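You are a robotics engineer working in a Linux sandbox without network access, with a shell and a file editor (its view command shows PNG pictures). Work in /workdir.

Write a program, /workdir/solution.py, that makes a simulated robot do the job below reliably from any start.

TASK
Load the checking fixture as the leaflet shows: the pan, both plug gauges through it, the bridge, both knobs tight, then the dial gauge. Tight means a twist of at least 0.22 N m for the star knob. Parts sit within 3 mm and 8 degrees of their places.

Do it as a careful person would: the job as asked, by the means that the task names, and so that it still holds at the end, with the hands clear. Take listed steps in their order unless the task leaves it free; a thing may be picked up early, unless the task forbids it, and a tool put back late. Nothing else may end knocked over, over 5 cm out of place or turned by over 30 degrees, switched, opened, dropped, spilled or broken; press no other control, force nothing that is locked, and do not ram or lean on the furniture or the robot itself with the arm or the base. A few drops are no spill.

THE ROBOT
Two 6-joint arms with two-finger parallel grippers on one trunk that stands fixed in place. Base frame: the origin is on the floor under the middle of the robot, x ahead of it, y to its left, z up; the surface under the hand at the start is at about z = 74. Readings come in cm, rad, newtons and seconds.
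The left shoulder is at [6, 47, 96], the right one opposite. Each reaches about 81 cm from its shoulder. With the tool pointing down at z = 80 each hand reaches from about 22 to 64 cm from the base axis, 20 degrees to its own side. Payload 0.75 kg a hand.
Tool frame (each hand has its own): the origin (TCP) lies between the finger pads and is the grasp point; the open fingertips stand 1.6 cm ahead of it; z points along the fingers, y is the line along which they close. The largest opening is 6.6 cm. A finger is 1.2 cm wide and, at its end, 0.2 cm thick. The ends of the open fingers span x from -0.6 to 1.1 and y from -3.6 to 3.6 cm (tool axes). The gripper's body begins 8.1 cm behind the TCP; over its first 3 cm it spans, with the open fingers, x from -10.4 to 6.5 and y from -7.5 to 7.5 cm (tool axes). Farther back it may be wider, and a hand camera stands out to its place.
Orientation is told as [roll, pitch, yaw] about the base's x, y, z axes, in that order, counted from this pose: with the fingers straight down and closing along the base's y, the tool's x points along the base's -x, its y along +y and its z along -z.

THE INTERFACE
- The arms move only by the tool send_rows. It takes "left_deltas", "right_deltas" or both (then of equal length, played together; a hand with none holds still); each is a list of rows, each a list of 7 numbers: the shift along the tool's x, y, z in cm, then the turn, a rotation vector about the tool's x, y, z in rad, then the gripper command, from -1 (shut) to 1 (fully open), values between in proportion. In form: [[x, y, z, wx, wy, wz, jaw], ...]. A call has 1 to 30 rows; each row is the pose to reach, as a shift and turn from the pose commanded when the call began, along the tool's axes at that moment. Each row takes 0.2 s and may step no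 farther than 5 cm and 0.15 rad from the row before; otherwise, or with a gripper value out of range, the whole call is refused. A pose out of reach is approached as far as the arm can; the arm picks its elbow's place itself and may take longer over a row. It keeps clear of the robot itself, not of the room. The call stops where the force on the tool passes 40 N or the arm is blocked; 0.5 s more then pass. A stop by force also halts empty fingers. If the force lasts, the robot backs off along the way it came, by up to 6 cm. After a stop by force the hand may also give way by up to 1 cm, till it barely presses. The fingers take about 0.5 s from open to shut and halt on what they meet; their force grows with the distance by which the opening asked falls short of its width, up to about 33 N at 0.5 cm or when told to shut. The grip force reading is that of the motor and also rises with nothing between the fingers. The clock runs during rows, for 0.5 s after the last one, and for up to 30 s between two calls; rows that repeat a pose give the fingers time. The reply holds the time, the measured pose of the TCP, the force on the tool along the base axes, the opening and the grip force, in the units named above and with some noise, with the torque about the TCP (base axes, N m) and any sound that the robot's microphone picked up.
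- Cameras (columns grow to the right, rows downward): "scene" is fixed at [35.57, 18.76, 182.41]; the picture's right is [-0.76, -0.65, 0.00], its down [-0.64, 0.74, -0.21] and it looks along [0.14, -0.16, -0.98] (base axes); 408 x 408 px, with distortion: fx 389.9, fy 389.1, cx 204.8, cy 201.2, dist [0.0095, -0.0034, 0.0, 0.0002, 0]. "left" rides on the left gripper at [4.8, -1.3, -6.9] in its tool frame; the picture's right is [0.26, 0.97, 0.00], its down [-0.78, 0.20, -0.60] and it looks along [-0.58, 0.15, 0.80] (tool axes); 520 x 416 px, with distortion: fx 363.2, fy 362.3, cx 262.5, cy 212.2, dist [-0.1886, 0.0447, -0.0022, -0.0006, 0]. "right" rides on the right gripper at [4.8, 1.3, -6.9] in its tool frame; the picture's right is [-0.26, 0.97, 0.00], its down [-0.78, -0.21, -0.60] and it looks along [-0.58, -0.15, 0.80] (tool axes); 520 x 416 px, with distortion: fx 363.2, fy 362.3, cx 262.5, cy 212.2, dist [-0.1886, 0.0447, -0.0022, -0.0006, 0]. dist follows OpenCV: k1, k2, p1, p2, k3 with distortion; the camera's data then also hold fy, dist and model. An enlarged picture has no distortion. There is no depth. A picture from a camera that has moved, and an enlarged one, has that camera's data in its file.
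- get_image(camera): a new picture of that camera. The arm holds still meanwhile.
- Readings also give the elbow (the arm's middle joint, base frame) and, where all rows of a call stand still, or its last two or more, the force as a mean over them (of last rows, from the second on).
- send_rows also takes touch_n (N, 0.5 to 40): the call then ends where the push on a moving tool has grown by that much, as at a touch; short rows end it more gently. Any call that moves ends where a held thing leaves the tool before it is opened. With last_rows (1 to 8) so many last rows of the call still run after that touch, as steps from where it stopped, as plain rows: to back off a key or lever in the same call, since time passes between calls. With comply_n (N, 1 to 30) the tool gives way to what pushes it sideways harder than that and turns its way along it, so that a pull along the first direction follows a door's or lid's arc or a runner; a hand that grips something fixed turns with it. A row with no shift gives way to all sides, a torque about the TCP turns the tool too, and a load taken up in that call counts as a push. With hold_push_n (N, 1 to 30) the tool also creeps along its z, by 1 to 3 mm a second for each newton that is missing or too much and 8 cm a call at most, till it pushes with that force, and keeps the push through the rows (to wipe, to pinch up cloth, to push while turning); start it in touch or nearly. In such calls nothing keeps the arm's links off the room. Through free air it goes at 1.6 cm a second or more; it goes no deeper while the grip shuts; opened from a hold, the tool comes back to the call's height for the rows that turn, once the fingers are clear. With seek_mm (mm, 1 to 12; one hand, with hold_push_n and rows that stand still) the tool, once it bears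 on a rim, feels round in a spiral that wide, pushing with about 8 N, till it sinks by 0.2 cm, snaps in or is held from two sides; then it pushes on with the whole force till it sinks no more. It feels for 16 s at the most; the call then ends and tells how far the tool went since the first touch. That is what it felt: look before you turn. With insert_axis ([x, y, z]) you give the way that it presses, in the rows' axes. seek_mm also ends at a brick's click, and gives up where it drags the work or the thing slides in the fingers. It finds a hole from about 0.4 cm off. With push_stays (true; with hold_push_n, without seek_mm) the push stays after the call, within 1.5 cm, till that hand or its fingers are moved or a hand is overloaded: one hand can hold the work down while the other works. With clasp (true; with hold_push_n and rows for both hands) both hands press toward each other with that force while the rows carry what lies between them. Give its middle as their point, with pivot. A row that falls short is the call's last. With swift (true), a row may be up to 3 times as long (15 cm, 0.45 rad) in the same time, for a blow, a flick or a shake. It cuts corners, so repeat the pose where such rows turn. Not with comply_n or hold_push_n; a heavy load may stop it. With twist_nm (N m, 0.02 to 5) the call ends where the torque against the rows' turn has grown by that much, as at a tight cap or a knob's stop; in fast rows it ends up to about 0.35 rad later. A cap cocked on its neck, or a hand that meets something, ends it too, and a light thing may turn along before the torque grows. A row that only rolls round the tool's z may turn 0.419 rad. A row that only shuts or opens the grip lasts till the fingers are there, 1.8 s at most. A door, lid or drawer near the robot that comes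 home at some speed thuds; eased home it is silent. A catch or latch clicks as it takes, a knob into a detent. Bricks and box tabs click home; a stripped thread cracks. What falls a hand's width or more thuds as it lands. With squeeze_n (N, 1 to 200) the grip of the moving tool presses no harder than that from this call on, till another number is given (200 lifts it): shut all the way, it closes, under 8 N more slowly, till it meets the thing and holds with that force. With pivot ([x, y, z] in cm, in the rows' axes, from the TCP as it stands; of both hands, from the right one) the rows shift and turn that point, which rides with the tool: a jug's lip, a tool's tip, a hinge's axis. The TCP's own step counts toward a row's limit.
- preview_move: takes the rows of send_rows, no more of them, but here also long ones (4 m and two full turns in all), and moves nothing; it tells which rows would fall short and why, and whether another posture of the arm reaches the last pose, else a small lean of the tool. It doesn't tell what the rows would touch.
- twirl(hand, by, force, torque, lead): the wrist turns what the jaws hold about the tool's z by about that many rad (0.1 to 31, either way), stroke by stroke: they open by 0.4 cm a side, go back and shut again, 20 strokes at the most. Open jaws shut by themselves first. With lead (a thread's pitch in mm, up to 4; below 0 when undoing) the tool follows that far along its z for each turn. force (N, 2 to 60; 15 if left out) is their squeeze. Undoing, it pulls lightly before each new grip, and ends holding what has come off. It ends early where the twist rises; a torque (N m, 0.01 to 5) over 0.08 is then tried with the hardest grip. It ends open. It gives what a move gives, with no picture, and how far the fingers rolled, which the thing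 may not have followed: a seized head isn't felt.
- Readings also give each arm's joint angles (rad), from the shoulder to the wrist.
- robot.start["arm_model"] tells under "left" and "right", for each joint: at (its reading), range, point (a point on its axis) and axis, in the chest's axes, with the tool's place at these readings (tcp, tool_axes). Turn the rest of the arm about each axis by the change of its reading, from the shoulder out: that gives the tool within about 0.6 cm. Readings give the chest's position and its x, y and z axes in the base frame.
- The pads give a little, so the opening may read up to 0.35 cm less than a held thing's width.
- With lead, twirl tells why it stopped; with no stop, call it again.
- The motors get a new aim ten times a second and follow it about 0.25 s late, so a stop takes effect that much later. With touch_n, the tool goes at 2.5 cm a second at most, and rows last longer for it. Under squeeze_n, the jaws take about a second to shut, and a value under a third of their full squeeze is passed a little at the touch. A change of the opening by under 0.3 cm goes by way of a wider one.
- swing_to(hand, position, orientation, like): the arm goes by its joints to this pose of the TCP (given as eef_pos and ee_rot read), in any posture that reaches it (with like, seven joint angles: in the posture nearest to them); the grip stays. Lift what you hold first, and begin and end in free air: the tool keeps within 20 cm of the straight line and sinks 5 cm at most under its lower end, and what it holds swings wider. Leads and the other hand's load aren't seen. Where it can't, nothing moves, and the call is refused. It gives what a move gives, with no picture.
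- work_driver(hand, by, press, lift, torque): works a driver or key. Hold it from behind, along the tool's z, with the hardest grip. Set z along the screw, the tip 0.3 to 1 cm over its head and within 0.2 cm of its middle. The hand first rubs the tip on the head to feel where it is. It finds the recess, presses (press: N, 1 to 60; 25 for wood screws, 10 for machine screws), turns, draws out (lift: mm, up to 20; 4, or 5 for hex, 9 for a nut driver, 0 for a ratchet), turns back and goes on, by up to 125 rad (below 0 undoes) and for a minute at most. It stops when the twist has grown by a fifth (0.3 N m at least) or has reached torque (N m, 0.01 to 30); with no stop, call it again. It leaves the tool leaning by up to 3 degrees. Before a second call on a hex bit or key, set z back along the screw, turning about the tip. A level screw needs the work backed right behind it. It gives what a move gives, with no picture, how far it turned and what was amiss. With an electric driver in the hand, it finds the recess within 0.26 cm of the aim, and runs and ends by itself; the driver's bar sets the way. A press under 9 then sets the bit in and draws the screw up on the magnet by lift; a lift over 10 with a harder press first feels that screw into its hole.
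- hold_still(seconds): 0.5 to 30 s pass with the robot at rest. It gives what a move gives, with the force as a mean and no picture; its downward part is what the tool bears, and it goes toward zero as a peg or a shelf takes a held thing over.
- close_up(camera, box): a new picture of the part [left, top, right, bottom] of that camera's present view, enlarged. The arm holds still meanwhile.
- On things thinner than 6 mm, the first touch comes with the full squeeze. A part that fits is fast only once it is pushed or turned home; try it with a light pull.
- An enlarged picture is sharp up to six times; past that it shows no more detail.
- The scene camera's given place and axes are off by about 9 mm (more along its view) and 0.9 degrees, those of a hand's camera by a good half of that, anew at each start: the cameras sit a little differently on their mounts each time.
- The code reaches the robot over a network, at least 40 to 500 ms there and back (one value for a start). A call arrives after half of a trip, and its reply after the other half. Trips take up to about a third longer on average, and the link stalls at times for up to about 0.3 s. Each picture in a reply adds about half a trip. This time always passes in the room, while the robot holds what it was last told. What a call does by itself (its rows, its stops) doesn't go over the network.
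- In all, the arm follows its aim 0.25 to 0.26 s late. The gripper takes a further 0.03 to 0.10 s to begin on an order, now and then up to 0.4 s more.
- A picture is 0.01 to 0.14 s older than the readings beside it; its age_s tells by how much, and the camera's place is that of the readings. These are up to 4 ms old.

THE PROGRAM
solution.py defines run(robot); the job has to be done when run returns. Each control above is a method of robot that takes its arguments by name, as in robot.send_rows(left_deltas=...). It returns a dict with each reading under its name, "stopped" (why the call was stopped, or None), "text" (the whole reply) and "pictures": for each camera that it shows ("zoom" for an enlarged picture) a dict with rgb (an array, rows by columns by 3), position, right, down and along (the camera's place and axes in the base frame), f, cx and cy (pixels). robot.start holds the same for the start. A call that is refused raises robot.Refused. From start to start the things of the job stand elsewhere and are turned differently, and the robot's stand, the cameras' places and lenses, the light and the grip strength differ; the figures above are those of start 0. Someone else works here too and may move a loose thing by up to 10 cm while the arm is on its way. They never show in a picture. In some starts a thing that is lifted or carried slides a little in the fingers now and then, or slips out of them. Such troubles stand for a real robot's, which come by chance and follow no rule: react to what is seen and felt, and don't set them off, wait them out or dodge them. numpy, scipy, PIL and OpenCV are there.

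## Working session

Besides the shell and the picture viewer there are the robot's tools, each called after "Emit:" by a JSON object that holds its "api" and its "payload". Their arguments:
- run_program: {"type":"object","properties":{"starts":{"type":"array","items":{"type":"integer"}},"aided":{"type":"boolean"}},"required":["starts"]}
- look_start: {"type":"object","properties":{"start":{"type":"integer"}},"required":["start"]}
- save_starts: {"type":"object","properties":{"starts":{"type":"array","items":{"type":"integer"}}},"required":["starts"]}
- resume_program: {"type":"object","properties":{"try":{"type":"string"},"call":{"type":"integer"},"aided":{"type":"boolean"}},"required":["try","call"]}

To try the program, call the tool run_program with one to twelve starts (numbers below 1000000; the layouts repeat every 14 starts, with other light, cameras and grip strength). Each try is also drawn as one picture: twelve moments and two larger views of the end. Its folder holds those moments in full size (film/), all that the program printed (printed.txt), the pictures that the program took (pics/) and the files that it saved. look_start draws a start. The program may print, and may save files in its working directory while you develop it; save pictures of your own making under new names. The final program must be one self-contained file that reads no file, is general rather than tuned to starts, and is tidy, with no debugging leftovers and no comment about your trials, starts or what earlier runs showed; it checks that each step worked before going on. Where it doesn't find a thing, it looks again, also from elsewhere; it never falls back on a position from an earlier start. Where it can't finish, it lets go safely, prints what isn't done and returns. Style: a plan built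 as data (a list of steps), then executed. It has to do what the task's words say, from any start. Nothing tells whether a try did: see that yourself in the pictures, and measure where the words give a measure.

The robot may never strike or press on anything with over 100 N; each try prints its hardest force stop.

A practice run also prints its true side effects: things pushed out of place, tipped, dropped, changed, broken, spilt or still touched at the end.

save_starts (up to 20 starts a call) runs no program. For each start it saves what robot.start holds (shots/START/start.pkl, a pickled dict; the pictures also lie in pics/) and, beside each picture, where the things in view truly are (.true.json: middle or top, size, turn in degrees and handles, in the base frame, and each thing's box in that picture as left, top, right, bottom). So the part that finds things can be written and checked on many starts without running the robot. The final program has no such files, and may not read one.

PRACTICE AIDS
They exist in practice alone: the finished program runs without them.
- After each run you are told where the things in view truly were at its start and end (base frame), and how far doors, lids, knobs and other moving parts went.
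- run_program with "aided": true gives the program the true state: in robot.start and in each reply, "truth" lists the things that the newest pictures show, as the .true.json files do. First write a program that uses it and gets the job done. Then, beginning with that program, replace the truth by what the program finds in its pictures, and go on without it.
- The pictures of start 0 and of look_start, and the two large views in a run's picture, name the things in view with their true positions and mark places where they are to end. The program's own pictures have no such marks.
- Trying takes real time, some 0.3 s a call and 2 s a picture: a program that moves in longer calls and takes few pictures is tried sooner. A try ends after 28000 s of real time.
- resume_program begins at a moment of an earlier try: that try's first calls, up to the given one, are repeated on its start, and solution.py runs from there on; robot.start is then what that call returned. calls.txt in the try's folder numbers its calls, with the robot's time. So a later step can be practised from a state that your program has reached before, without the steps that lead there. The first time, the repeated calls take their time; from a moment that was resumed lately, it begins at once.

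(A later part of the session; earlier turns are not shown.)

```bash
cd /workdir && cat src/f_arm.py src/h_plan.py
```

```text
# ---------------------------------------------------------------- one arm
OPEN = 6.6


class Trouble(Exception):
    """Something didn't go as planned; the step has to be taken up afresh."""


def fingers_of(tool, width):
    return [Body(FINGERS[s], pose(p=(0, s * width / 2, 0)), tool) for s in SIDES]


def weigh(told, noise):
    """Square root of an information matrix, once independent noise is added."""
    cover = np.linalg.inv(told + 1e-3 * np.eye(len(told))) + np.diag(np.square(noise))
    return np.linalg.inv(np.linalg.cholesky((cover + cover.T) / 2))


class Arm:
    """Knows where an arm truly is, and moves it in spite of its soft, sticky joints."""
    SAG = np.radians([0, 0.176, 0.085, 0, 0, 0])             # for each N m of weight
    DRAG = np.radians([0.15, 0.55, 0.55, 0.2, 0.3, 0.12])    # how far a moving joint trails its aim
    LOAD_DRAG = np.radians([0, 0.08, 0, 0, 0, 0])            # and how much farther for each N m
    WRIST = np.arange(6) >= 3
    LOW = np.array([-1.9, -1.3, 0.3, -2.4, 0.3, -2.85])
    HIGH = np.array([1.9, 1.195, 2.7, 2.4, 2.1, 2.85])
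    DOUBT = np.array([3, 3, 0.1, 1e-3, 1e-3, 0.03, 0.007, 0.009, 0.009, 0.044, 0.044, 0.044, 0.7, 0.7, 0.7, 0.008, 0.008, 0.008])

    def __init__(self, robot, name):
        start = robot.start
        self.robot, self.name = robot, name
        self.chain = Chain(start["arm_model"][name], start["chest position"])
        self.given_mount = inv(read_pose(start, name)) @ camera_pose(start["pictures"][name])
        self.errors, self.sightings = np.zeros(18), []
        self.base, self.offsets, self.mount = self.unpack(self.errors)
        self.bias = np.zeros((2, 6))
        self.opening, self.held, self.grip = OPEN, None, Body(None, pose(p=PAD))
        self.read(start)
        self.aim, self.aim_known = self.slack(), False

    # where it is
    def unpack(self, errors):
        """The base's pose, the joints' offsets and the camera's mount that these errors stand for."""
        return (pose(rot(errors[3:6]), errors[:3]), errors[6:12], self.given_mount @ pose(rot(errors[15:]), errors[12:15]))

    def read(self, reply):
        q = np.array(reply[self.name + "_joint angles"])[Chain.JOINTS]
        tool, points, axes = self.chain.links(q)
        told = read_pose(reply, self.name)
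        jac = np.vstack([np.cross(axes, tool[:3, 3] - points).T / 0.012, axes.T / 0.001, np.eye(6) / 0.0006])
        miss = np.concatenate([(told[:3, 3] - tool[:3, 3]) / 0.012, rotvec(told[:3, :3] @ tool[:3, :3].T) / 0.001, np.zeros(6)])
        self.reading = q + np.linalg.solve(jac.T @ jac, jac.T @ miss)
        self.width, self.stop = reply[self.name + "_gripper_width"], reply.get("stopped") or ""
        self.twist = -told[:3, 2] @ reply[self.name + "_wrist_torque"]
        self.place()

    def place(self):
        self.q = self.reading + self.offsets
        self.tool = self.grip.parent = Body(None, self.tool_at(self.q))
        self.camera = Body(None, self.mount, self.tool)

    def calibrate(self):
        """Fits the arm's errors to where its camera was seen to be: in the room, or (no reading) on the hand."""
        def misfit(errors):
            base, offsets, mount = self.unpack(errors)
            return np.concatenate([errors / self.DOUBT] + [
                weight @ twist(inv(seen) @ (mount if q is None else base @ self.chain.forward(q + offsets) @ mount))
                for q, seen, weight in self.sightings])
        for turn in range(5):
            miss = misfit(self.errors)
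            jac = np.column_stack([(misfit(self.errors + 1e-6 * e) - miss) / 1e-6 for e in np.eye(18)])
            odd = np.square(miss[18:].reshape(-1, 6)).sum(1) * (turn > 1)
            trust = np.concatenate([np.ones(18), np.repeat(1 / (1 + odd / 30), 6)])
            self.errors = self.errors - np.linalg.solve(jac.T @ (jac * trust[:, None]), jac.T @ (miss * trust))
        self.base, self.offsets, self.mount = self.unpack(self.errors)
        self.place()

    @property
    def shoulder(self):
        return apply(self.base, self.chain.shoulder)

    def tool_at(self, q):
        return self.base @ self.chain.forward(q)

    def joints(self, t):
        return self.chain.inverse(inv(self.base) @ t)

    def strain(self, t):
        """How awkward tool poses are for the arm; inf where they are out of its reach."""
        t = inv(self.base) @ t
        q, far = self.chain.inverse(t), np.linalg.norm(self.chain.stretch(t), axis=-1)
        cost = (0.5 * np.clip((far - 57) / 3, 0, 1) ** 2 + 0.3 * np.clip((32 - far) / 10, 0, 1) ** 2
                + 0.4 * np.clip((q[..., 1] - 1.15) / 0.045, 0, 1) ** 2 + 0.4 * np.clip((0.8 - q[..., 4]) / 0.5, 0, 1) ** 2
                + 0.05 * q[..., 3] ** 2 + 0.015 * q[..., 5] ** 2)
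        return np.where((far < 59.8) & (q > self.LOW).all(-1) & (q < self.HIGH).all(-1), cost, np.inf)

    def limbs(self, q):
        _, points, axes = self.chain.links(q)
        return [Body(FOREARM, self.base @ pose(frame(b - a, axes[1]), b)) for a, b in (points[1:3], points[2:4])]

    def bulk(self, tool):
        return [Body(PALM, parent=tool), Body(LENS, self.given_mount, tool)]

    def bodies(self, q=None):
        """The arm's solids as it stands, or as it would stand with other joint angles."""
        tool = self.tool if q is None else Body(None, self.tool_at(q))
        return fingers_of(tool, self.width) + self.bulk(tool) + self.limbs(self.q if q is None else q)

    def solve(self, goal, point, q=None, lever=1.0):
        """Joint angles that take a point of the tool to its place at the goal pose.

        The waist is held still, and so is the elbow unless the shoulder is at its end."""
        q, goal = np.array(self.q if q is None else q), inv(self.base) @ goal
        weight = np.array([1, 1, 1, 1, 1, lever])
        for free in ([1, 3, 4, 5], [2, 3, 4, 5]):
            for _ in range(4):
                tool, points, axes = self.chain.links(q)
                at = apply(tool, point)
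                jac = (np.hstack([np.cross(axes, at - points), axes]) * weight)[free].T
                miss = np.concatenate([apply(goal, point) - at, rotvec(goal[:3, :3] @ tool[:3, :3].T)]) * weight
                q[free] += np.linalg.solve(jac.T @ jac + 1e-4 * np.eye(4), jac.T @ miss)
            if q[1] <= self.HIGH[1]:
                break
            q[1] = self.HIGH[1]
        return q

    def column(self, goal, point, heights, lever=1.0):
        """Postures that take a point of the tool to these heights above its place at the goal."""
        return [self.solve(shifted(goal, EZ * h), point, lever=lever) for h in heights]

    def raised(self, q, by):
        """Joint angles with the tool about so much higher, by the shoulder alone."""
        reach = np.hypot(*(self.chain.forward(q)[:2, 3] - self.chain.shoulder[:2]))
        return q - np.eye(6)[1] * by / reach

    # how it moves
    def lag(self, q, way):
        """Where the joints come to rest beside their aims after moving this way (0: not moving)."""
        tool, points, axes = self.chain.links(q)
        weight = np.zeros(6)
        for kg, at, count in ((0.8, points[1:3].mean(0), 2), (0.9, points[2:4].mean(0), 3), (0.9, apply(tool, -12.5 * EZ), 6)):
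            weight[:count] += (np.cross(at - points, -0.0981 * kg * EZ) * axes).sum(1)[:count]
        learnt = (self.bias[0] * (1 - way) + self.bias[1] * (1 + way)) / 2
        return self.SAG * weight - way * (self.DRAG + self.LOAD_DRAG * np.abs(weight)) + learnt

    def slack(self):
        """The aims that leave no pull in the joints as they stand."""
        return self.reading - self.lag(self.q, np.zeros(6))

    def play(self, aims, **options):
        """Sends joint aims as rows. Tells whether they ran to their end."""
        rows, last = [], self.aim
        only_rolls = np.abs(np.array(aims) - last)[:, :5].max() < 1e-6
        for aim in aims:
            shift, turn = gap(self.chain.forward(last), self.chain.forward(aim))
            steps = abs(aim[5] - last[5]) / 0.41 if only_rolls else max(shift / 4.6, turn / 0.138)
            rows += list(np.linspace(last, aim, 2 + int(steps))[1:])
            last = aim
        for i in range(0, len(rows), 30):
            origin = inv(self.chain.forward(self.aim))
            deltas = [[*map(float, twist(origin @ self.chain.forward(aim))), float(2 * self.opening / OPEN - 1)]
                      for aim in rows[i:i + 30]]
            reply = self.robot.send_rows(**{self.name + "_deltas": deltas}, **options)
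            self.read(reply)
            if self.stop:
                self.aim, self.aim_known = self.slack(), False
                return False
            self.aim = rows[i + len(deltas) - 1]
            self.aim_known &= "out of reach" not in reply["text"]
        return True

    def follow(self, path):
        """Leads the joints along a path, a row for each point, and learns from where they end."""
        way, last, aims = np.zeros(6), self.q, []
        for q in path:
            way, last = np.where(np.abs(q - last) > 1e-5, np.sign(q - last), way), q
            aims.append(q - self.offsets - self.lag(q, way))
        ended = self.play(aims + aims[-1:])
        if ended:
            miss = np.clip(self.q - last, -0.012, 0.012) * 0.8
            self.bias = np.clip(self.bias + miss * [way <= 0, way >= 0], -0.025, 0.025)
        return ended

    def glide(self, path, pace=1.0):
        """Moves through free air along a path of joint angles, easing in and out."""
        path = np.vstack([self.q, path])
        poses = [self.chain.forward(q) for q in path]
        steps = np.array([gap(a, b) for a, b in zip(poses, poses[1:])]) / [4.0, 0.125]
        steps = np.maximum(steps.max(1), np.abs(np.diff(path, axis=0)).max(1) / 0.16) / pace
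        along = np.concatenate([[0], np.cumsum(steps + 1e-9)])
        count = int(np.ceil(along[-1] + min(3, 2 * np.sqrt(along[-1]))))
        speed = np.minimum(1, np.minimum(np.arange(count) + 0.7, count - np.arange(count) - 0.6) / 3)
        marks = np.cumsum(speed) / speed.sum() * along[-1]
        if not self.follow(np.column_stack([np.interp(marks, along, joint) for joint in path.T])):
            raise Trouble(f"the {self.name} arm was stopped on its way")

    def rest(self):
        """Lets the joints stand where they are, with no pull left in them."""
        self.follow([self.q])

    def set_jaws(self, opening, **options):
        self.opening = float(np.clip(opening, 0, OPEN))
        self.play([self.aim] * 2, **options)

    def renew_aim(self):
        """After a stop the commanded pose is known only roughly: in free air, set it anew."""
        aim = self.slack()
        t = self.chain.forward(aim)
        turn = Rotation.from_matrix(t[:3, :3] @ np.diag([-1.0, 1, -1])).as_euler("xyz")
        try:
            reply = self.robot.swing_to(hand=self.name, position=t[:3, 3].tolist(), orientation=turn.tolist(),
                                        like=np.insert(aim, 2, 0).tolist())
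        except self.robot.Refused:
            return
        self.read(reply)
        self.aim, self.aim_known = aim, not self.stop

    def miss(self, goal, point, lever):
        """How far from its place at the goal a point of the tool would land if the shoulder alone were lowered."""
        q = self.solve(goal, point, lever=lever)
        landing = self.tool_at(np.where(np.arange(6) == 1, q, self.q))
        askew = rotvec(self.tool_at(q)[:3, :3] @ landing[:3, :3].T)[2]
        return np.hypot(np.linalg.norm(apply(landing, point) - apply(goal, point)), askew * lever)

    def urge(self, q, moving):
        """One small step toward joint angles; only the moving joints are pulled past their friction."""
        way = np.clip((q - self.q) / 0.002, -1, 1) * moving
        return self.play([q - self.offsets - self.lag(q, way)] * 2)

    def settle(self, goal, point, within=0.15):
        """Takes a point of the tool the last millimetres down to its place at the goal, and rests there.

        Returns how far above that place it ends."""
        last, extra, rested = np.inf, 0.0, False
        for _ in range(12):
            off = apply(self.tool.pose, point) - apply(goal, point)
            moving = np.where(self.WRIST, 0.6 * (np.hypot(*off[:2]) > within), off[2] > 0.22)
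            last, extra = off[2], min(extra + 0.0025, 0.01) if off[2] > last - 0.05 else 0.0
            if off[2] < -0.4:
                self.glide(self.column(goal, point, [0.5, 1.0, 0.4]), 0.08)
            elif moving.any():
                q = self.solve(shifted(goal, EZ * off[2] * (1 - 0.6 * moving[1])), point)
                self.urge(q + extra * (moving == 1) * (q > self.q + 1e-4), moving)
            elif rested:
                return off[2]
            else:
                self.rest()
            rested = off[2] >= -0.4 and not moving.any()
        self.rest()
        return (apply(self.tool.pose, point) - apply(goal, point))[2]

    def spin(self, axis, point, by, pace):
        """Joint aims that turn the tool about a line of its own, by pace rad a row."""
        tool = self.tool.pose
        angles = np.linspace(0, by, int(abs(by) / pace) + 2)
        path = self.joints(np.array([tool @ turned(np.eye(4), axis * a, point) for a in angles]))
        way = np.clip(np.diff(path, axis=0) / 0.002, -1, 1)
        return self.aim + path[1:] - path[0] + way * self.DRAG

    def trim(self, goal, point, within, lever=1.0):
        """Sets the wrist so that lowering the shoulder alone takes a point of the tool to its place at the goal."""
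        for _ in range(5):
            if self.miss(goal, point, lever) > within:
                self.urge(np.where(self.WRIST, self.solve(goal, point, lever=lever), self.q), 0.6 * self.WRIST)


# ---------------------------------------------------------------- choosing grips and set-downs
def grip_at(at, closing, lean, depth=0.0):
    """The tool's pose in a part's frame: pads at a point, closing along a level line, leaned about that line."""
    r = rot(unit(closing) * np.radians(lean)) @ frame(-EZ, unit(closing))
    return pose(r, at - r @ (PAD - depth * EZ))


def plug_grips(closing, width, cost):
    return [(grip_at(z * EZ, closing, lean), width, cost + extra + 0.3 * (lean / 60) ** 2)
            for lean in range(-140, 141, 10) for z, extra in ((3.0, 0.0), (3.7, 0.25))]


def pan_grips():
    holds = [((4.9 * i, y, 1.5), EX, abs(y) * 0.15) for i in SIDES for y in (-2, 0, 2)] + [((0, 7.4 * i, 1.5), EY, 0.7) for i in SIDES]
    return [(grip_at(at, closing * j, lean), 0.2, cost + 0.3 * (lean / 40) ** 2)
            for at, closing, cost in holds for j in SIDES for lean in range(-48, 49, 8)]


def bridge_grips(places, slants):
    def grip(y, lean, slant):
        at = np.array([0, y, 0.28 + 0.58 * np.cos(lean) + 0.5 * abs(np.sin(lean)) + 1.7 * abs(slant)])
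        return turned(grip_at(at, EX, np.degrees(lean)), EY * slant, at)
    return [(grip(y, lean, slant), 2.6, (y / max(places)) ** 2 + 0.4 * lean ** 2 + 30 * slant ** 2)
            for y in places for lean in np.radians(range(-54, 55, 6)) for slant in slants]


class Handling:
    """How a kind of part may be handled.

    alike are the turns that leave it the same; grips are (tool pose, width, cost); rests are (attitude, cost) for
    setting it down between grips. entry is how far above its seat it meets its guides, and lever how much a turn
    about the vertical moves what they guide. drags are grips that will only do for sliding it over the bench."""

    def __init__(self, alike, grips, rests, entry, lever, drags=()):
        self.alike, self.rests, self.entry, self.lever, self.drags = alike, rests, entry, lever, drags
        self.grips, self.widths, self.costs = (np.array(column) for column in zip(*grips))


def rests(tilt, turns, cost):
    return [(turn @ tilted(tilt), cost) for turn in turns]


HANDLING = {
    PAN: Handling(spins(1), pan_grips(), rests(0, spins(12), 0.0), 1.6, 7.0),
    BRIDGE: Handling(spins(2), bridge_grips(range(-2, 3), [0.0]), rests(0, spins(8, np.pi), 0.0), 2.6, 10.6,
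                     bridge_grips(range(-10, 11, 2), np.linspace(-0.2, 0.2, 5))),
    ROUND_PLUG: Handling(spins(36), plug_grips(EY, 1.78, 0.0), rests(0, spins(1), 0.3) + rests(90, spins(12), 0.5), 1.2, 0.3),
    SQUARE_PLUG: Handling(spins(4), plug_grips(EY, 1.65, 0.0) + plug_grips(EX + EY, 2.3, 0.6),
                          rests(0, spins(4, np.pi / 2), 0.3) + rests(90, spins(12), 0.2), 1.2, 2.0),
    KNOB: Handling(spins(36), [(grip_at(1.45 * EZ, EY, lean), 3.3, 0.5 * min(lean / 50, 1, key=abs) ** 2) for lean in range(-160, 161, 10)],
                   rests(0, spins(1), 0.0) + rests(85, spins(12), 0.5) + rests(97, spins(12), 2.0), 0.7, 0.3),
    DIAL: Handling(spins(36), [(grip_at(5.15 * EZ, EY, lean), 4.2, 0.3 * min(lean / 60, 1, key=abs) ** 2) for lean in range(-140, 141, 10)],
                   rests(68, spins(12), 0.3) + rests(85, spins(12), 0.5), 3.78, 0.3),
}
HAND_CORNERS = np.vstack([PALM.points[ConvexHull(PALM.points).vertices], (6.3, 0, -7.8)])


class Route:
    """Finds the easiest way to get a part to its seat: in one grip, or by way of set-downs on the bench.

    The places are the seat, the set-downs, where the part lies, and poses a little off that for grips in tight spots.
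    A choice is a place, an arm, one of the part's like turns and a grip; its clearance is checked only once the
    easiest way makes use of it. With aside, the way has to begin with a set-down."""
    HOP = 1.2
    SLOPPY = np.random.default_rng(0).uniform((-0.25, -0.25, 0.1, -0.12, -0.12, -0.3), (0.25, 0.25, 0.4, 0.12, 0.12, 0.3), (150, 6))

    def __init__(self, cell, part, seat, aside=False):
        self.cell, self.part, self.handling, self.aside = cell, part, HANDLING[part.kind], aside
        self.obstacles = cell.obstacles(part)
        self.grips, self.widths, self.grip_costs = self.handling.grips, self.handling.widths, self.handling.costs
        self.holder = next((a for a, arm in enumerate(cell.arms) if arm.held is part), None)
        if self.holder is not None:
            arm = cell.arms[self.holder]
            self.grips = np.concatenate([self.grips, [inv(part.pose) @ arm.tool.pose]])
            self.widths, self.grip_costs = np.append(self.widths, arm.width + 0.2), np.append(self.grip_costs, 0.0)
        stations = self.stations()
        sources = [part.pose]
        if self.holder is None and not part.kind.flat:
            offsets = self.SLOPPY * min(self.widths[0] / 1.8, 1.4)
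            sources += [shifted(turned(part.pose, off[3:], part.middle), off[:3]) for off in offsets]
        self.places = [seat] + [t for t, _ in stations] + sources
        self.source = 1 + len(stations)
        self.place_costs = np.array([0.0] + [cost + self.HOP for _, cost in stations] + [np.inf] * len(sources))
        self.costs = np.array([[self.estimate(t, arm) for arm in cell.arms] for t in self.places])
        self.costs[self.source + 1:] += 1.0
        self.least = self.costs.min(2)
        self.openings = {}

    def stations(self):
        """Poses for setting the part down on free patches of the bench, with their costs."""
        shape, middle = self.part.shape, self.cell.fixture.pose[1, 3]
        spots = np.stack(np.meshgrid(np.arange(27.0, 62, 2), middle + np.arange(-50.0, 51, 2), [TABLE + 0.5]), -1).reshape(-1, 3)
        free = np.min([b.shape.distance(apply(inv(b.pose), spots)) for b in self.obstacles if b.shape is not BENCH], 0)
        crowded = np.clip(10 + shape.half.min() - free, 0, None) / 8
        far = np.array([np.linalg.norm((spots - arm.shoulder)[:, :2], axis=1) for arm in self.cell.arms])
        chosen = []
        for off in (far.max(0) - 54, far.max(0) - 54, np.abs(far[0] - 50), np.abs(far[1] - 50)):
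            for spot in chosen:
                off = off + 100 * (np.linalg.norm(spots - spot, axis=1) < 5)
            chosen.append(spots[np.argmin(crowded + np.clip(off, 0, None) / 10)])
        found, makeshifts = [], [(turn @ pose(self.part.pose[:3, :3]), 6.0) for turn in spins(8) if self.holder is not None]
        for spot in chosen:
            for attitude, cost in self.handling.rests + makeshifts:
                body = Body(shape, attitude)
                body.local = shifted(attitude, [*(spot - body.middle)[:2], TABLE - body.lowest])
                if room_between([body], [b for b in self.obstacles if b.shape is not BENCH], 2.0) >= 2.0:
                    found.append((body.local, cost))
        return found

    def estimate(self, place, arm):
        """Costs of all turns and grips at a place, from the arm's reach and the table alone."""
        tools = place @ self.handling.alike[:, None] @ self.grips
        slant = np.abs(tools[..., 2, 1])
        lowest = (tools[..., 2, :3] @ HAND_CORNERS.T).min(-1) + tools[..., 2, 3]
        fair = (slant < 0.62) & (tools[..., 2, 2] < -0.15) & (lowest > TABLE + 0.7)
        cost = np.full(slant.shape, np.inf)
        above = pose(p=EZ * (self.handling.entry if place is self.places[0] else 0.5))
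        cost[fair] = (arm.strain(tools[fair]) + arm.strain(above @ tools[fair])) / 2
        if place is self.places[0]:
            cost += 2.5 * (1 + tools[..., 2, 2]) ** 2
        return cost + self.grip_costs + 6 * slant ** 2 + 0.15 * np.clip(TABLE + 2.5 - lowest, 0, None)

    def tool(self, choice):
        place, _, turn, grip = choice
        return self.places[place] @ self.handling.alike[turn] @ self.grips[grip]

    def hold(self, choice):
        """The tool's pose in the part's frame once the jaws have shut."""
        return self.handling.alike[choice[2]] @ self.grips[choice[3]]

    def check(self, choice):
        """Adds a choice's want of clearance to its cost, and notes how far the jaws may open there."""
        place, a, _, grip = choice
        arm, tool = self.cell.arms[a], Body(None, self.tool(choice))
        others = [b for b in self.obstacles if b.shape is not BENCH]
        itself = [Body(self.part.shape, shifted(self.places[min(place, self.source)], -EZ * h)) for h in (0.0, 1.0, 2.0)]
        bulk = room_between(arm.bulk(tool) + arm.limbs(arm.joints(tool.local)), self.obstacles + itself[:1], 2.0)
        best, opening = -np.inf, OPEN
        for spare in (0.9, 0.6, 0.35) if bulk > 0.5 else ():
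            fingers = fingers_of(tool, self.widths[grip] + 2 * spare)
            room = min(room_between(fingers, others, 0.8), room_between(fingers, itself, 0.8), 8 * (min(f.lowest for f in fingers) - TABLE - 0.08))
            if room > best:
                best, opening = room, self.widths[grip] + 2 * spare
            if room > spare - 0.3 or room < -0.6:
                break
        self.openings[choice] = opening
        failures = sum(np.less(gap(tool.local, failed), (2.0, 0.3)).all() for failed in self.cell.failed_grips)
        self.costs[choice] += 0.3 * (2.0 - bulk) + 4.0 * (0.8 - best) ** 2 + failures ** 2 if best > 0.05 and failures < 3 else np.inf
        self.least[place, a, grip] = self.costs[place, a, :, grip].min()

    def easiest(self):
        """The cost and the choices (pick, put, pick, put ...) of the way that is easiest as far as is known."""
        def choice(place, a, grip):
            return int(place), int(a), int(self.costs[place, a, :, grip].argmin()), int(grip)
        count = len(self.handling.grips)
        onward = np.where(np.arange(len(self.places)) == 0, 0.0, np.inf)
        for _ in range(3):
            held = (self.least + onward[:, None, None]).min(0)
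            onward[1:] = ((self.least + held)[..., :count].min((1, 2)) + self.place_costs)[1:]
        onward[0] = np.inf if self.aside else 0.0
        held = (self.least + onward[:, None, None]).min(0)
        place, choices = self.source + (self.least[self.source:] + held)[..., :count].min((1, 2)).argmin(), []
        total = (self.least[place] + held)[:, :count].min() if self.holder is None else held[self.holder, count]
        while place and np.isfinite(total):
            if choices or self.holder is None:
                held = (self.least + onward[:, None, None]).min(0)
                a, grip = np.unravel_index((self.least[place] + held)[:, :count].argmin(), (2, count))
                choices.append(choice(place, a, grip))
            else:
                a, grip = self.holder, count
            place = (self.least[:, a, grip] + onward).argmin()
            choices.append(choice(place, a, grip))
            onward[0] = 0.0
        return total, choices

    def first(self):
        """The first choice of the easiest way with room enough all along; None if there is no way."""
        while True:
            self.total, choices = self.easiest()
            unchecked = [c for c in choices if c not in self.openings]
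            if not unchecked:
                return choices[0] if choices else None
            self.check(unchecked[0])
```

```bash
cd /workdir && cat src/i_work.py
```

```text
# ---------------------------------------------------------------- picking and placing
SWINGS = [0 * EY] + [side * turn for turn in (0.08 * EX, 0.3 * EY, 0.6 * EY, EY) for side in SIDES]    # of a part in the fingers


def top_of(body):
    return apply(body.pose, body.shape.points)[:, 2].max()


def laid_flat(body):
    return pose(frame(EZ, body.pose[:3, 1]), [*body.middle[:2], TABLE])


class Handler(Cell):
    """Picks parts up and puts them where they belong."""

    def forget(self, part, why):
        self.things.remove(part)
        raise Trouble(f"the {part.kind.name} {why}")

    def nearest_arm(self, point):
        return min(self.arms, key=lambda arm: np.linalg.norm(arm.shoulder - point))

    def close_looks(self, arm, part, toward=None):
        """Views of a part from two sides."""
        other, size, views = self.other(arm), part.shape.radius, []
        if room_between([part], other.bodies(), 18.0) < 18.0:
            self.park(other)
        arm.opening = OPEN
        for _ in range(2):
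            if self.go_and_see(arm, part, 0.6 * size + np.array([18, 24]), (40, 55, 70, 85), [v.eye for v in views], toward):
                views.append(self.look(arm, part.middle, 2 * size + 7))
        return views

    def inspect(self, arm, part, toward=None):
        """Settles where a part lies, from close looks."""
        views = self.close_looks(arm, part, toward)
        if not views:
            self.forget(part, "is out of the hands' sight")
        scene, anchor = self.besides(part), part.kind.cues[0][1]
        spot = apply(part.pose, anchor)
        found = [(refine(part, views, scene, level_ground=part.kind.flat), part.local)]
        for propped, order in product((False, True) if part.kind.flat else (False,), (views, views[::-1])):
            if not part.kind.flat or max(score for score, _ in found) < LIKELY:
                found.append(search(part.kind, order, scene, order[0].project(spot), anchor, propped))
        score, part.local = max(found, key=lambda t: t[0])
        if part.kind.flat and room_between([part], scene, 0.6) < 0.6:
            found.append((refine(part, views, scene, levels=(2.2, 7)) - 0.06, part.local))
            score, part.local = max(found, key=lambda t: t[0])
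        elif part.kind.flat:
            part.local = laid_flat(part)
            score = refine(part, views, scene, levels=(2.2, 7), level_ground=True)
        if score < SEEN:
            self.false_leads.append((part.kind, spot))
            self.forget(part, "isn't where it was")

    def rise(self, arm, by):
        arm.glide(arm.column(arm.tool.pose, PAD, np.linspace(0, by, 6)[1:]), 0.3)

    def check_unmoved(self, arm, part):
        """A last look before the fingers go down."""
        scene = self.besides(part)
        for camera in (arm, None):
            view, twin = self.look(camera, part.middle, 2 * part.shape.radius + 6), Thing(part.kind, part.pose)
            score = refine(twin, [view], scene, levels=(3, 7))
            if score > SEEN - 0.05 and np.linalg.norm(twin.middle - part.middle) < (0.4 if camera else 1.0):
                return
        raise Trouble(f"the {part.kind.name} has moved")

    def take_hold(self, arm, part, goal, width, opening):
        """Lowers the open fingers round a part, and shuts them."""
        clear = top_of(part) - apply(goal, PAD)[2] + 3.2
        arm.opening = min(opening, OPEN)
        self.travel(arm, arm.solve(shifted(goal, EZ * clear), PAD, arm.joints(goal)))
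        arm.glide(arm.column(goal, PAD, [clear, clear - 1.2]), 0.25)
        arm.rest()
        self.check_unmoved(arm, part)
        arm.glide(arm.column(goal, PAD, np.linspace(clear - 1.6, 0.9, 4)), 0.15)
        arm.glide(arm.column(goal, PAD, [0.5, 0.1]), 0.08)
        above = arm.settle(goal, PAD)
        if above < 0.5:
            arm.set_jaws(0.0)
        if above >= 0.5 or arm.width < 0.07 or abs(arm.width + 0.1 - width) > 0.6:
            arm.set_jaws(opening)
            self.rise(arm, clear)
            self.failed_grips.append(goal)
            raise Trouble(f"the fingers didn't get hold of the {part.kind.name}")

    def pick(self, route, choice):
        arm, part = self.arms[choice[1]], route.part
        self.take_hold(arm, part, route.tool(choice), route.widths[choice[3]], route.openings[choice])
        closing, ideal = arm.tool.pose[:3, 1], part.pose @ route.hold(choice)
        part.local = turned(part.local, np.cross(ideal[:3, 1], closing), apply(ideal, PAD))
        part.local = shifted(part.local, closing * (closing @ (apply(arm.tool.pose, PAD) - apply(ideal, PAD))))
        part.attach(arm.grip)
        arm.held = part
        self.rise(arm, 4.5)
        self.gauge_grip(arm, None)

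    def gauge_grip(self, arm, watcher):
        """Finds how the held part truly sits, seen by its own hand and by a watcher (None: from overhead).

        Tells whether it was made out."""
        part, scene = arm.held, self.things
        arm.rest()
        if arm.width < 0.07:
            raise Trouble(f"the {part.kind.name} has slipped out")
        reckoned = arm.tool.local
        views = [self.look(arm), self.look(watcher, part.middle - EZ, 2 * part.shape.radius + 6)]
        free = {views[1].camera: (0.1, 0.1, 0.1, 0.003, 0.003, 0.003), arm.tool: (0.05, 0.05, 0.05, 0.002, 0.002, 0.002)}
        ground = [(v, self.fixture) for v in views + [self.look(watcher, self.fixture.middle, 30.0)]] if watcher else []
        if ground:
            fit(ground, scene, free, (8, 4))
        tried = []
        for levels, doubt, turn in [((5,), 0.1, 0 * EY)] + [((1, 2.2, 5), 1.0, turn) for turn in SWINGS]:
            arm.grip.local = pose(rot(turn), PAD)
            for level in levels:
                fit([(v.at_grain(part.kind.grain * level, part.middle), part) for v in views], scene,
                    {arm.grip: doubt * np.array([0.5, 0.1, 0.5, 0.1, 0.3, 0.1])}, (5, 3))
            shift, swing = gap(arm.grip.local, pose(p=PAD))
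            tried.append((agreement(views, part, scene) - min(0.1 * shift + 0.4 * swing, 0.1), arm.grip.local))
            if len(tried) > 1 and max(score for score, _ in tried) > LIKELY:
                break
        arm.grip.local = max(tried, key=lambda t: t[0])[1]
        fit(ground + [(v, part) for v in views], scene, free | {arm.grip: (0.1, 0.1, 0.1, 0.02, 0.02, 0.02)}, (4, 3))
        made_out = agreement(views, part, scene) > SEEN + min(0.3 * gap(arm.grip.local, np.eye(4))[1], 0.1)
        if made_out:
            part.attach(None)
        arm.tool.local, arm.grip.local = reckoned, pose(p=PAD)
        part.attach(arm.grip)
        return made_out

    def press_down(self, arm, goal, point, entry, lever):
        """Lowers a held part step by step, feeling round where it bears on something too soon.

        Returns how far above its goal it comes to rest."""
        def height():
            return (apply(arm.tool.pose, point) - apply(goal, point))[2]
        start, lowest, stalls, extra = arm.q, height(), 0, np.zeros(6)
        while lowest > -0.15 and stalls < (2 if lowest < 0.2 else 18 if entry else 4):
            spiral = 0.05 * np.sqrt(max(stalls - 2, 0)) * np.array([np.cos(1.2 * stalls), np.sin(1.2 * stalls), np.sin(0.8 * stalls)])
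            aim = shifted(goal, [*spiral[:2], np.clip(height() - 0.3 * (stalls == 0), 0, entry)])
            q = arm.solve(turned(aim, EZ * spiral[2] / max(lever, 2), apply(aim, point)), point, lever=lever)
            extra = np.clip(0.7 * extra + 0.5 * (q - arm.q), -0.012, 0.012) * arm.WRIST * (stalls > 0)
            q[:3] = start[0], arm.raised(arm.q, -min(0.22 + 0.12 * stalls, 0.55))[1], start[2]
            if not arm.urge(q + extra, np.eye(6)[1] + 0.6 * arm.WRIST):
                break
            stalls, lowest = (0, height()) if height() < lowest - 0.1 else (stalls + 1, lowest)
        return height()

    def release(self, arm, opening):
        part = arm.held
        arm.rest()
        part.attach(None)
        arm.held = None
        arm.set_jaws(opening)
        self.rise(arm, top_of(part) - apply(arm.tool.pose, PAD)[2] + 3.2)

    def post_watcher(self, arm, eyes):
        """Sets the other hand to watch a held part from the side, if it can, but not from where these eyes are."""
        across = unit(np.cross(arm.tool.pose[:3, 1], EZ))
        eyes = eyes + [arm.held.middle + side * across + 0.3 * EZ for side in SIDES]
        try:
            return self.other(arm) if self.go_and_see(self.other(arm), arm.held, (30, 38, 46), (18, 30, 45), eyes, room=8.0) else None
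        except Trouble:
            return None

    def bring(self, arm, seat, aside):
        """Carries the held part over its next place, and makes sure of how it sits in the hand.

        Returns the part's pose at that place, whether that is its seat, how far the jaws may open there, and who watches."""
        part, handling, last, eyes = arm.held, HANDLING[arm.held.kind], None, []
        for _ in range(6):
            route = Route(self, part, seat, aside or len(eyes) > 2)
            choice = route.first()
            if choice is None:
                raise Trouble(f"there is no way on with the {part.kind.name} as it is held")
            final, goal = choice[0] == 0, route.tool(choice)
            target, entry = goal @ inv(arm.tool.pose) @ part.pose, handling.entry * final
            if last is not None and gap(target, last)[0] < 1.0 and gap(target, last)[1] < 0.6:
                return target, final, route.openings[choice], watcher
            hover = entry + 2.6 + 0.2 * part.shape.radius
            self.travel(arm, arm.solve(shifted(goal, EZ * hover), PAD, arm.joints(shifted(goal, EZ * entry))))
            watcher = self.post_watcher(arm, eyes) if final else None
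            last = target
            if not self.gauge_grip(arm, watcher) and final:
                last, eyes = None, eyes + [self.other(arm).camera.pose[:3, 3]]
        raise Trouble(f"the {part.kind.name} doesn't stay put in the hand")

    def put(self, arm, seat, aside):
        """Puts the held part into its seat, or down for another grip. Tells whether it went to the seat."""
        part, handling = arm.held, HANDLING[arm.held.kind]
        target, final, opening, watcher = self.bring(arm, seat, aside)
        entry, lever, free = handling.entry * final, handling.lever, True

        def at_entry():
            inside = inv(arm.tool.pose) @ part.pose
            return shifted(target, EZ * entry) @ inv(inside), inside[:3, 3]

        def askew():
            goal, point = at_entry()
            off = rotvec(arm.tool_at(arm.solve(goal, point, lever=lever))[:3, :3] @ goal[:3, :3].T)
            return np.linalg.norm(off * [1, 1, lever > 1])

        for turn in range(6):
            if free:
                goal, point = at_entry()
                if askew() > 0.012:
                    arm.glide([arm.solve(shifted(goal, EZ * 2.4), point, arm.joints(goal))], 0.3)
                arm.glide(arm.column(goal, point, [2.0, 1.0], lever), 0.15)
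                if final and self.gauge_grip(arm, watcher) and askew() > 0.05 + 0.03 * turn:
                    continue
                arm.trim(*at_entry(), 0.12 if final else 0.3, lever)
            goal, point = at_entry()
            above = self.press_down(arm, shifted(goal, -EZ * entry), point, entry, lever)
            if above < 0.42 * entry or not final:
                self.release(arm, opening)
                if final:
                    self.locate(part, target, [arm, None] + [watcher] * bool(watcher))
                return final
            self.rise(arm, entry + 2.0 - above)
            self.gauge_grip(arm, watcher)
            free = part.lowest > target[2, 3] + entry
        if not free:
            self.release(arm, opening)
        raise Trouble(f"the {part.kind.name} won't go in")

    def locate(self, part, target, cameras):
        """Finds a part anew near its target: with the cameras as they stand, else by going closer."""
        views, scene = [self.look(camera, part.middle, 2 * part.shape.radius + 5) for camera in cameras], self.besides(part)
        found = [(refine(part, views, scene, levels=(2.2, 4, 7)) - 0.08, part.local)]
        part.local = target
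        found.append((refine(part, views, scene, levels=(7,), doubt=0.05), part.local))
        score, part.local = max(found, key=lambda t: t[0])
        if score < SEEN:
            self.inspect(self.nearest_arm(part.middle), part)

    # parts that can't be picked up where they lie
    def slides(self, part, walls, turns, offsets, holds):
        """How a part could slide so that one of its holds comes into the open and nearer to an arm, best first.

        Each slide is a way, how far beside the part's middle it is pushed, and a length."""
        def slid(way, offset, length):
            spread = part.shape.radius / 2
            rate = length / (spread ** 2 + offset ** 2)
            return Body(part.shape, shifted(turned(part.pose, -EZ * rate * offset, part.middle), way * rate * spread ** 2 + 0.3 * EZ))

        def ease(body):
            points = apply(body.pose, holds)
            free = np.min([b.shape.distance(apply(inv(b.pose), points)) for b in walls], 0)
            far = np.min([np.linalg.norm((points - arm.shoulder)[:, :2], axis=1) for arm in self.arms], 0)
            return (np.minimum(free, 4.5) - 0.4 * np.maximum(far - 54, 0)).max()
        lying, found = slid(EX, 0, 0), []
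        tight, here = room_between([lying], walls, 0.3) - 0.2, ease(lying)
        for way, offset in product(unit(turns[:, :3, 0] * [1, 1, 0]), offsets):
            for length in np.arange(2, 10 + part.shape.radius * (offset == 0), 2):
                body = slid(way, offset, length)
                if room_between([body], walls, 0.3) < tight:
                    break
                found.append((ease(body) - here - 0.08 * length, way, offset, length))
        return [move for gain, *move in sorted(found, key=lambda p: -p[0]) if gain > 0.3]

    def free_line(self, arm, lines, costs, opening, part, walls):
        """Which line of tool poses is the easiest of those that keep the hand off the walls and begin clear of a part."""
        costs = costs + arm.strain(lines).max(1)
        for i in np.argsort(costs)[:min(np.isfinite(costs).sum(), 40)]:
            hands = (fingers_of(Body(None, tool), opening) + arm.bulk(Body(None, tool)) for tool in lines[i])
            if all(room_between(hand, walls + [part, Body(BENCH)] * (k == 0), 0.15) >= 0.15 for k, hand in enumerate(hands)):
                return lines[i]
        return None

    def drag(self, part, walls):
        """Slides a part over the bench, held wherever it can be. Tells whether there was a way to."""
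        handling = HANDLING[part.kind]
        grips, widths, costs = (np.array(column) for column in zip(*handling.drags))
        tools, opening = (part.pose @ handling.alike[:, None] @ grips).reshape(-1, 1, 4, 4), widths[0] + 1.2
        for (way, _, length), arm in product(self.slides(part, walls, part.pose @ spins(36), [0], [part.shape.centre]), self.arms):
            steps = np.array([pose(p=way * s) for s in np.linspace(0, length, 8)])
            line = self.free_line(arm, steps @ tools, np.tile(costs, len(handling.alike)), opening, part, walls)
            if line is not None:
                self.take_hold(arm, part, line[0], widths[0], opening)
                part.attach(arm.grip)
                arm.held = part
                try:
                    arm.glide(arm.joints(steps[1:] @ shifted(arm.tool.pose, 0.2 * EZ)), 0.12)
                finally:
                    self.release(arm, opening)
                    part.local = laid_flat(part)
                return True
        return False

    def shove(self, part, walls):
        """Pushes a part over the bench with shut fingers. Tells whether there was a way to."""
        tips = np.array([0.3, 0, 1.6])
        hands = np.array([s @ grip_at(0 * EZ, EY, lean) @ pose(p=PAD - tips) for s in spins(24) for lean in range(-56, 57, 8)])
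        offsets = part.shape.radius * np.array([0, 0.4, -0.4, 0.8, -0.8] if part.kind.flat else [0])
        holds = [part.shape.centre] + [apply(grip, PAD) for grip, _, _ in HANDLING[part.kind].drags[::20]]
        slides = self.slides(part, walls, part.pose @ spins(4) if part.kind.flat else spins(36), offsets, holds)
        for (way, offset, length), height, arm in product(slides, (part.lowest + 0.7, top_of(part) - 0.9), self.arms):
            through = part.middle + offset * np.cross(EZ, way)
            behind = 30 - cast([part], through - 30 * way, way[None])[0][0]
            if not np.isfinite(behind):
                continue
            touch = (through - way * behind) * [1, 1, 0] + EZ * height
            steps = np.array([[pose(p=touch + way * s) for s in np.linspace(-run_up, min(length, 10) - 0.4, 6)] for run_up in (1.2, 2.2)])
            line = self.free_line(arm, (steps @ hands[:, None, None]).reshape(-1, 6, 4, 4), hands[:, 2, 2].repeat(2), 0.0, part, walls)
            if line is not None:
                arm.opening = 0.0
                self.travel(arm, arm.solve(shifted(line[0], 7 * EZ), tips, arm.joints(line[0])))
                self.check_unmoved(arm, part)
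                arm.glide(arm.column(line[0], tips, [5, 3, 1.5, 0.3]), 0.15)
                arm.settle(line[0], tips)
                self.things.remove(part)
                arm.glide(arm.joints(line), 0.1)
                self.rise(arm, 7.0)
                return True
        return False
```

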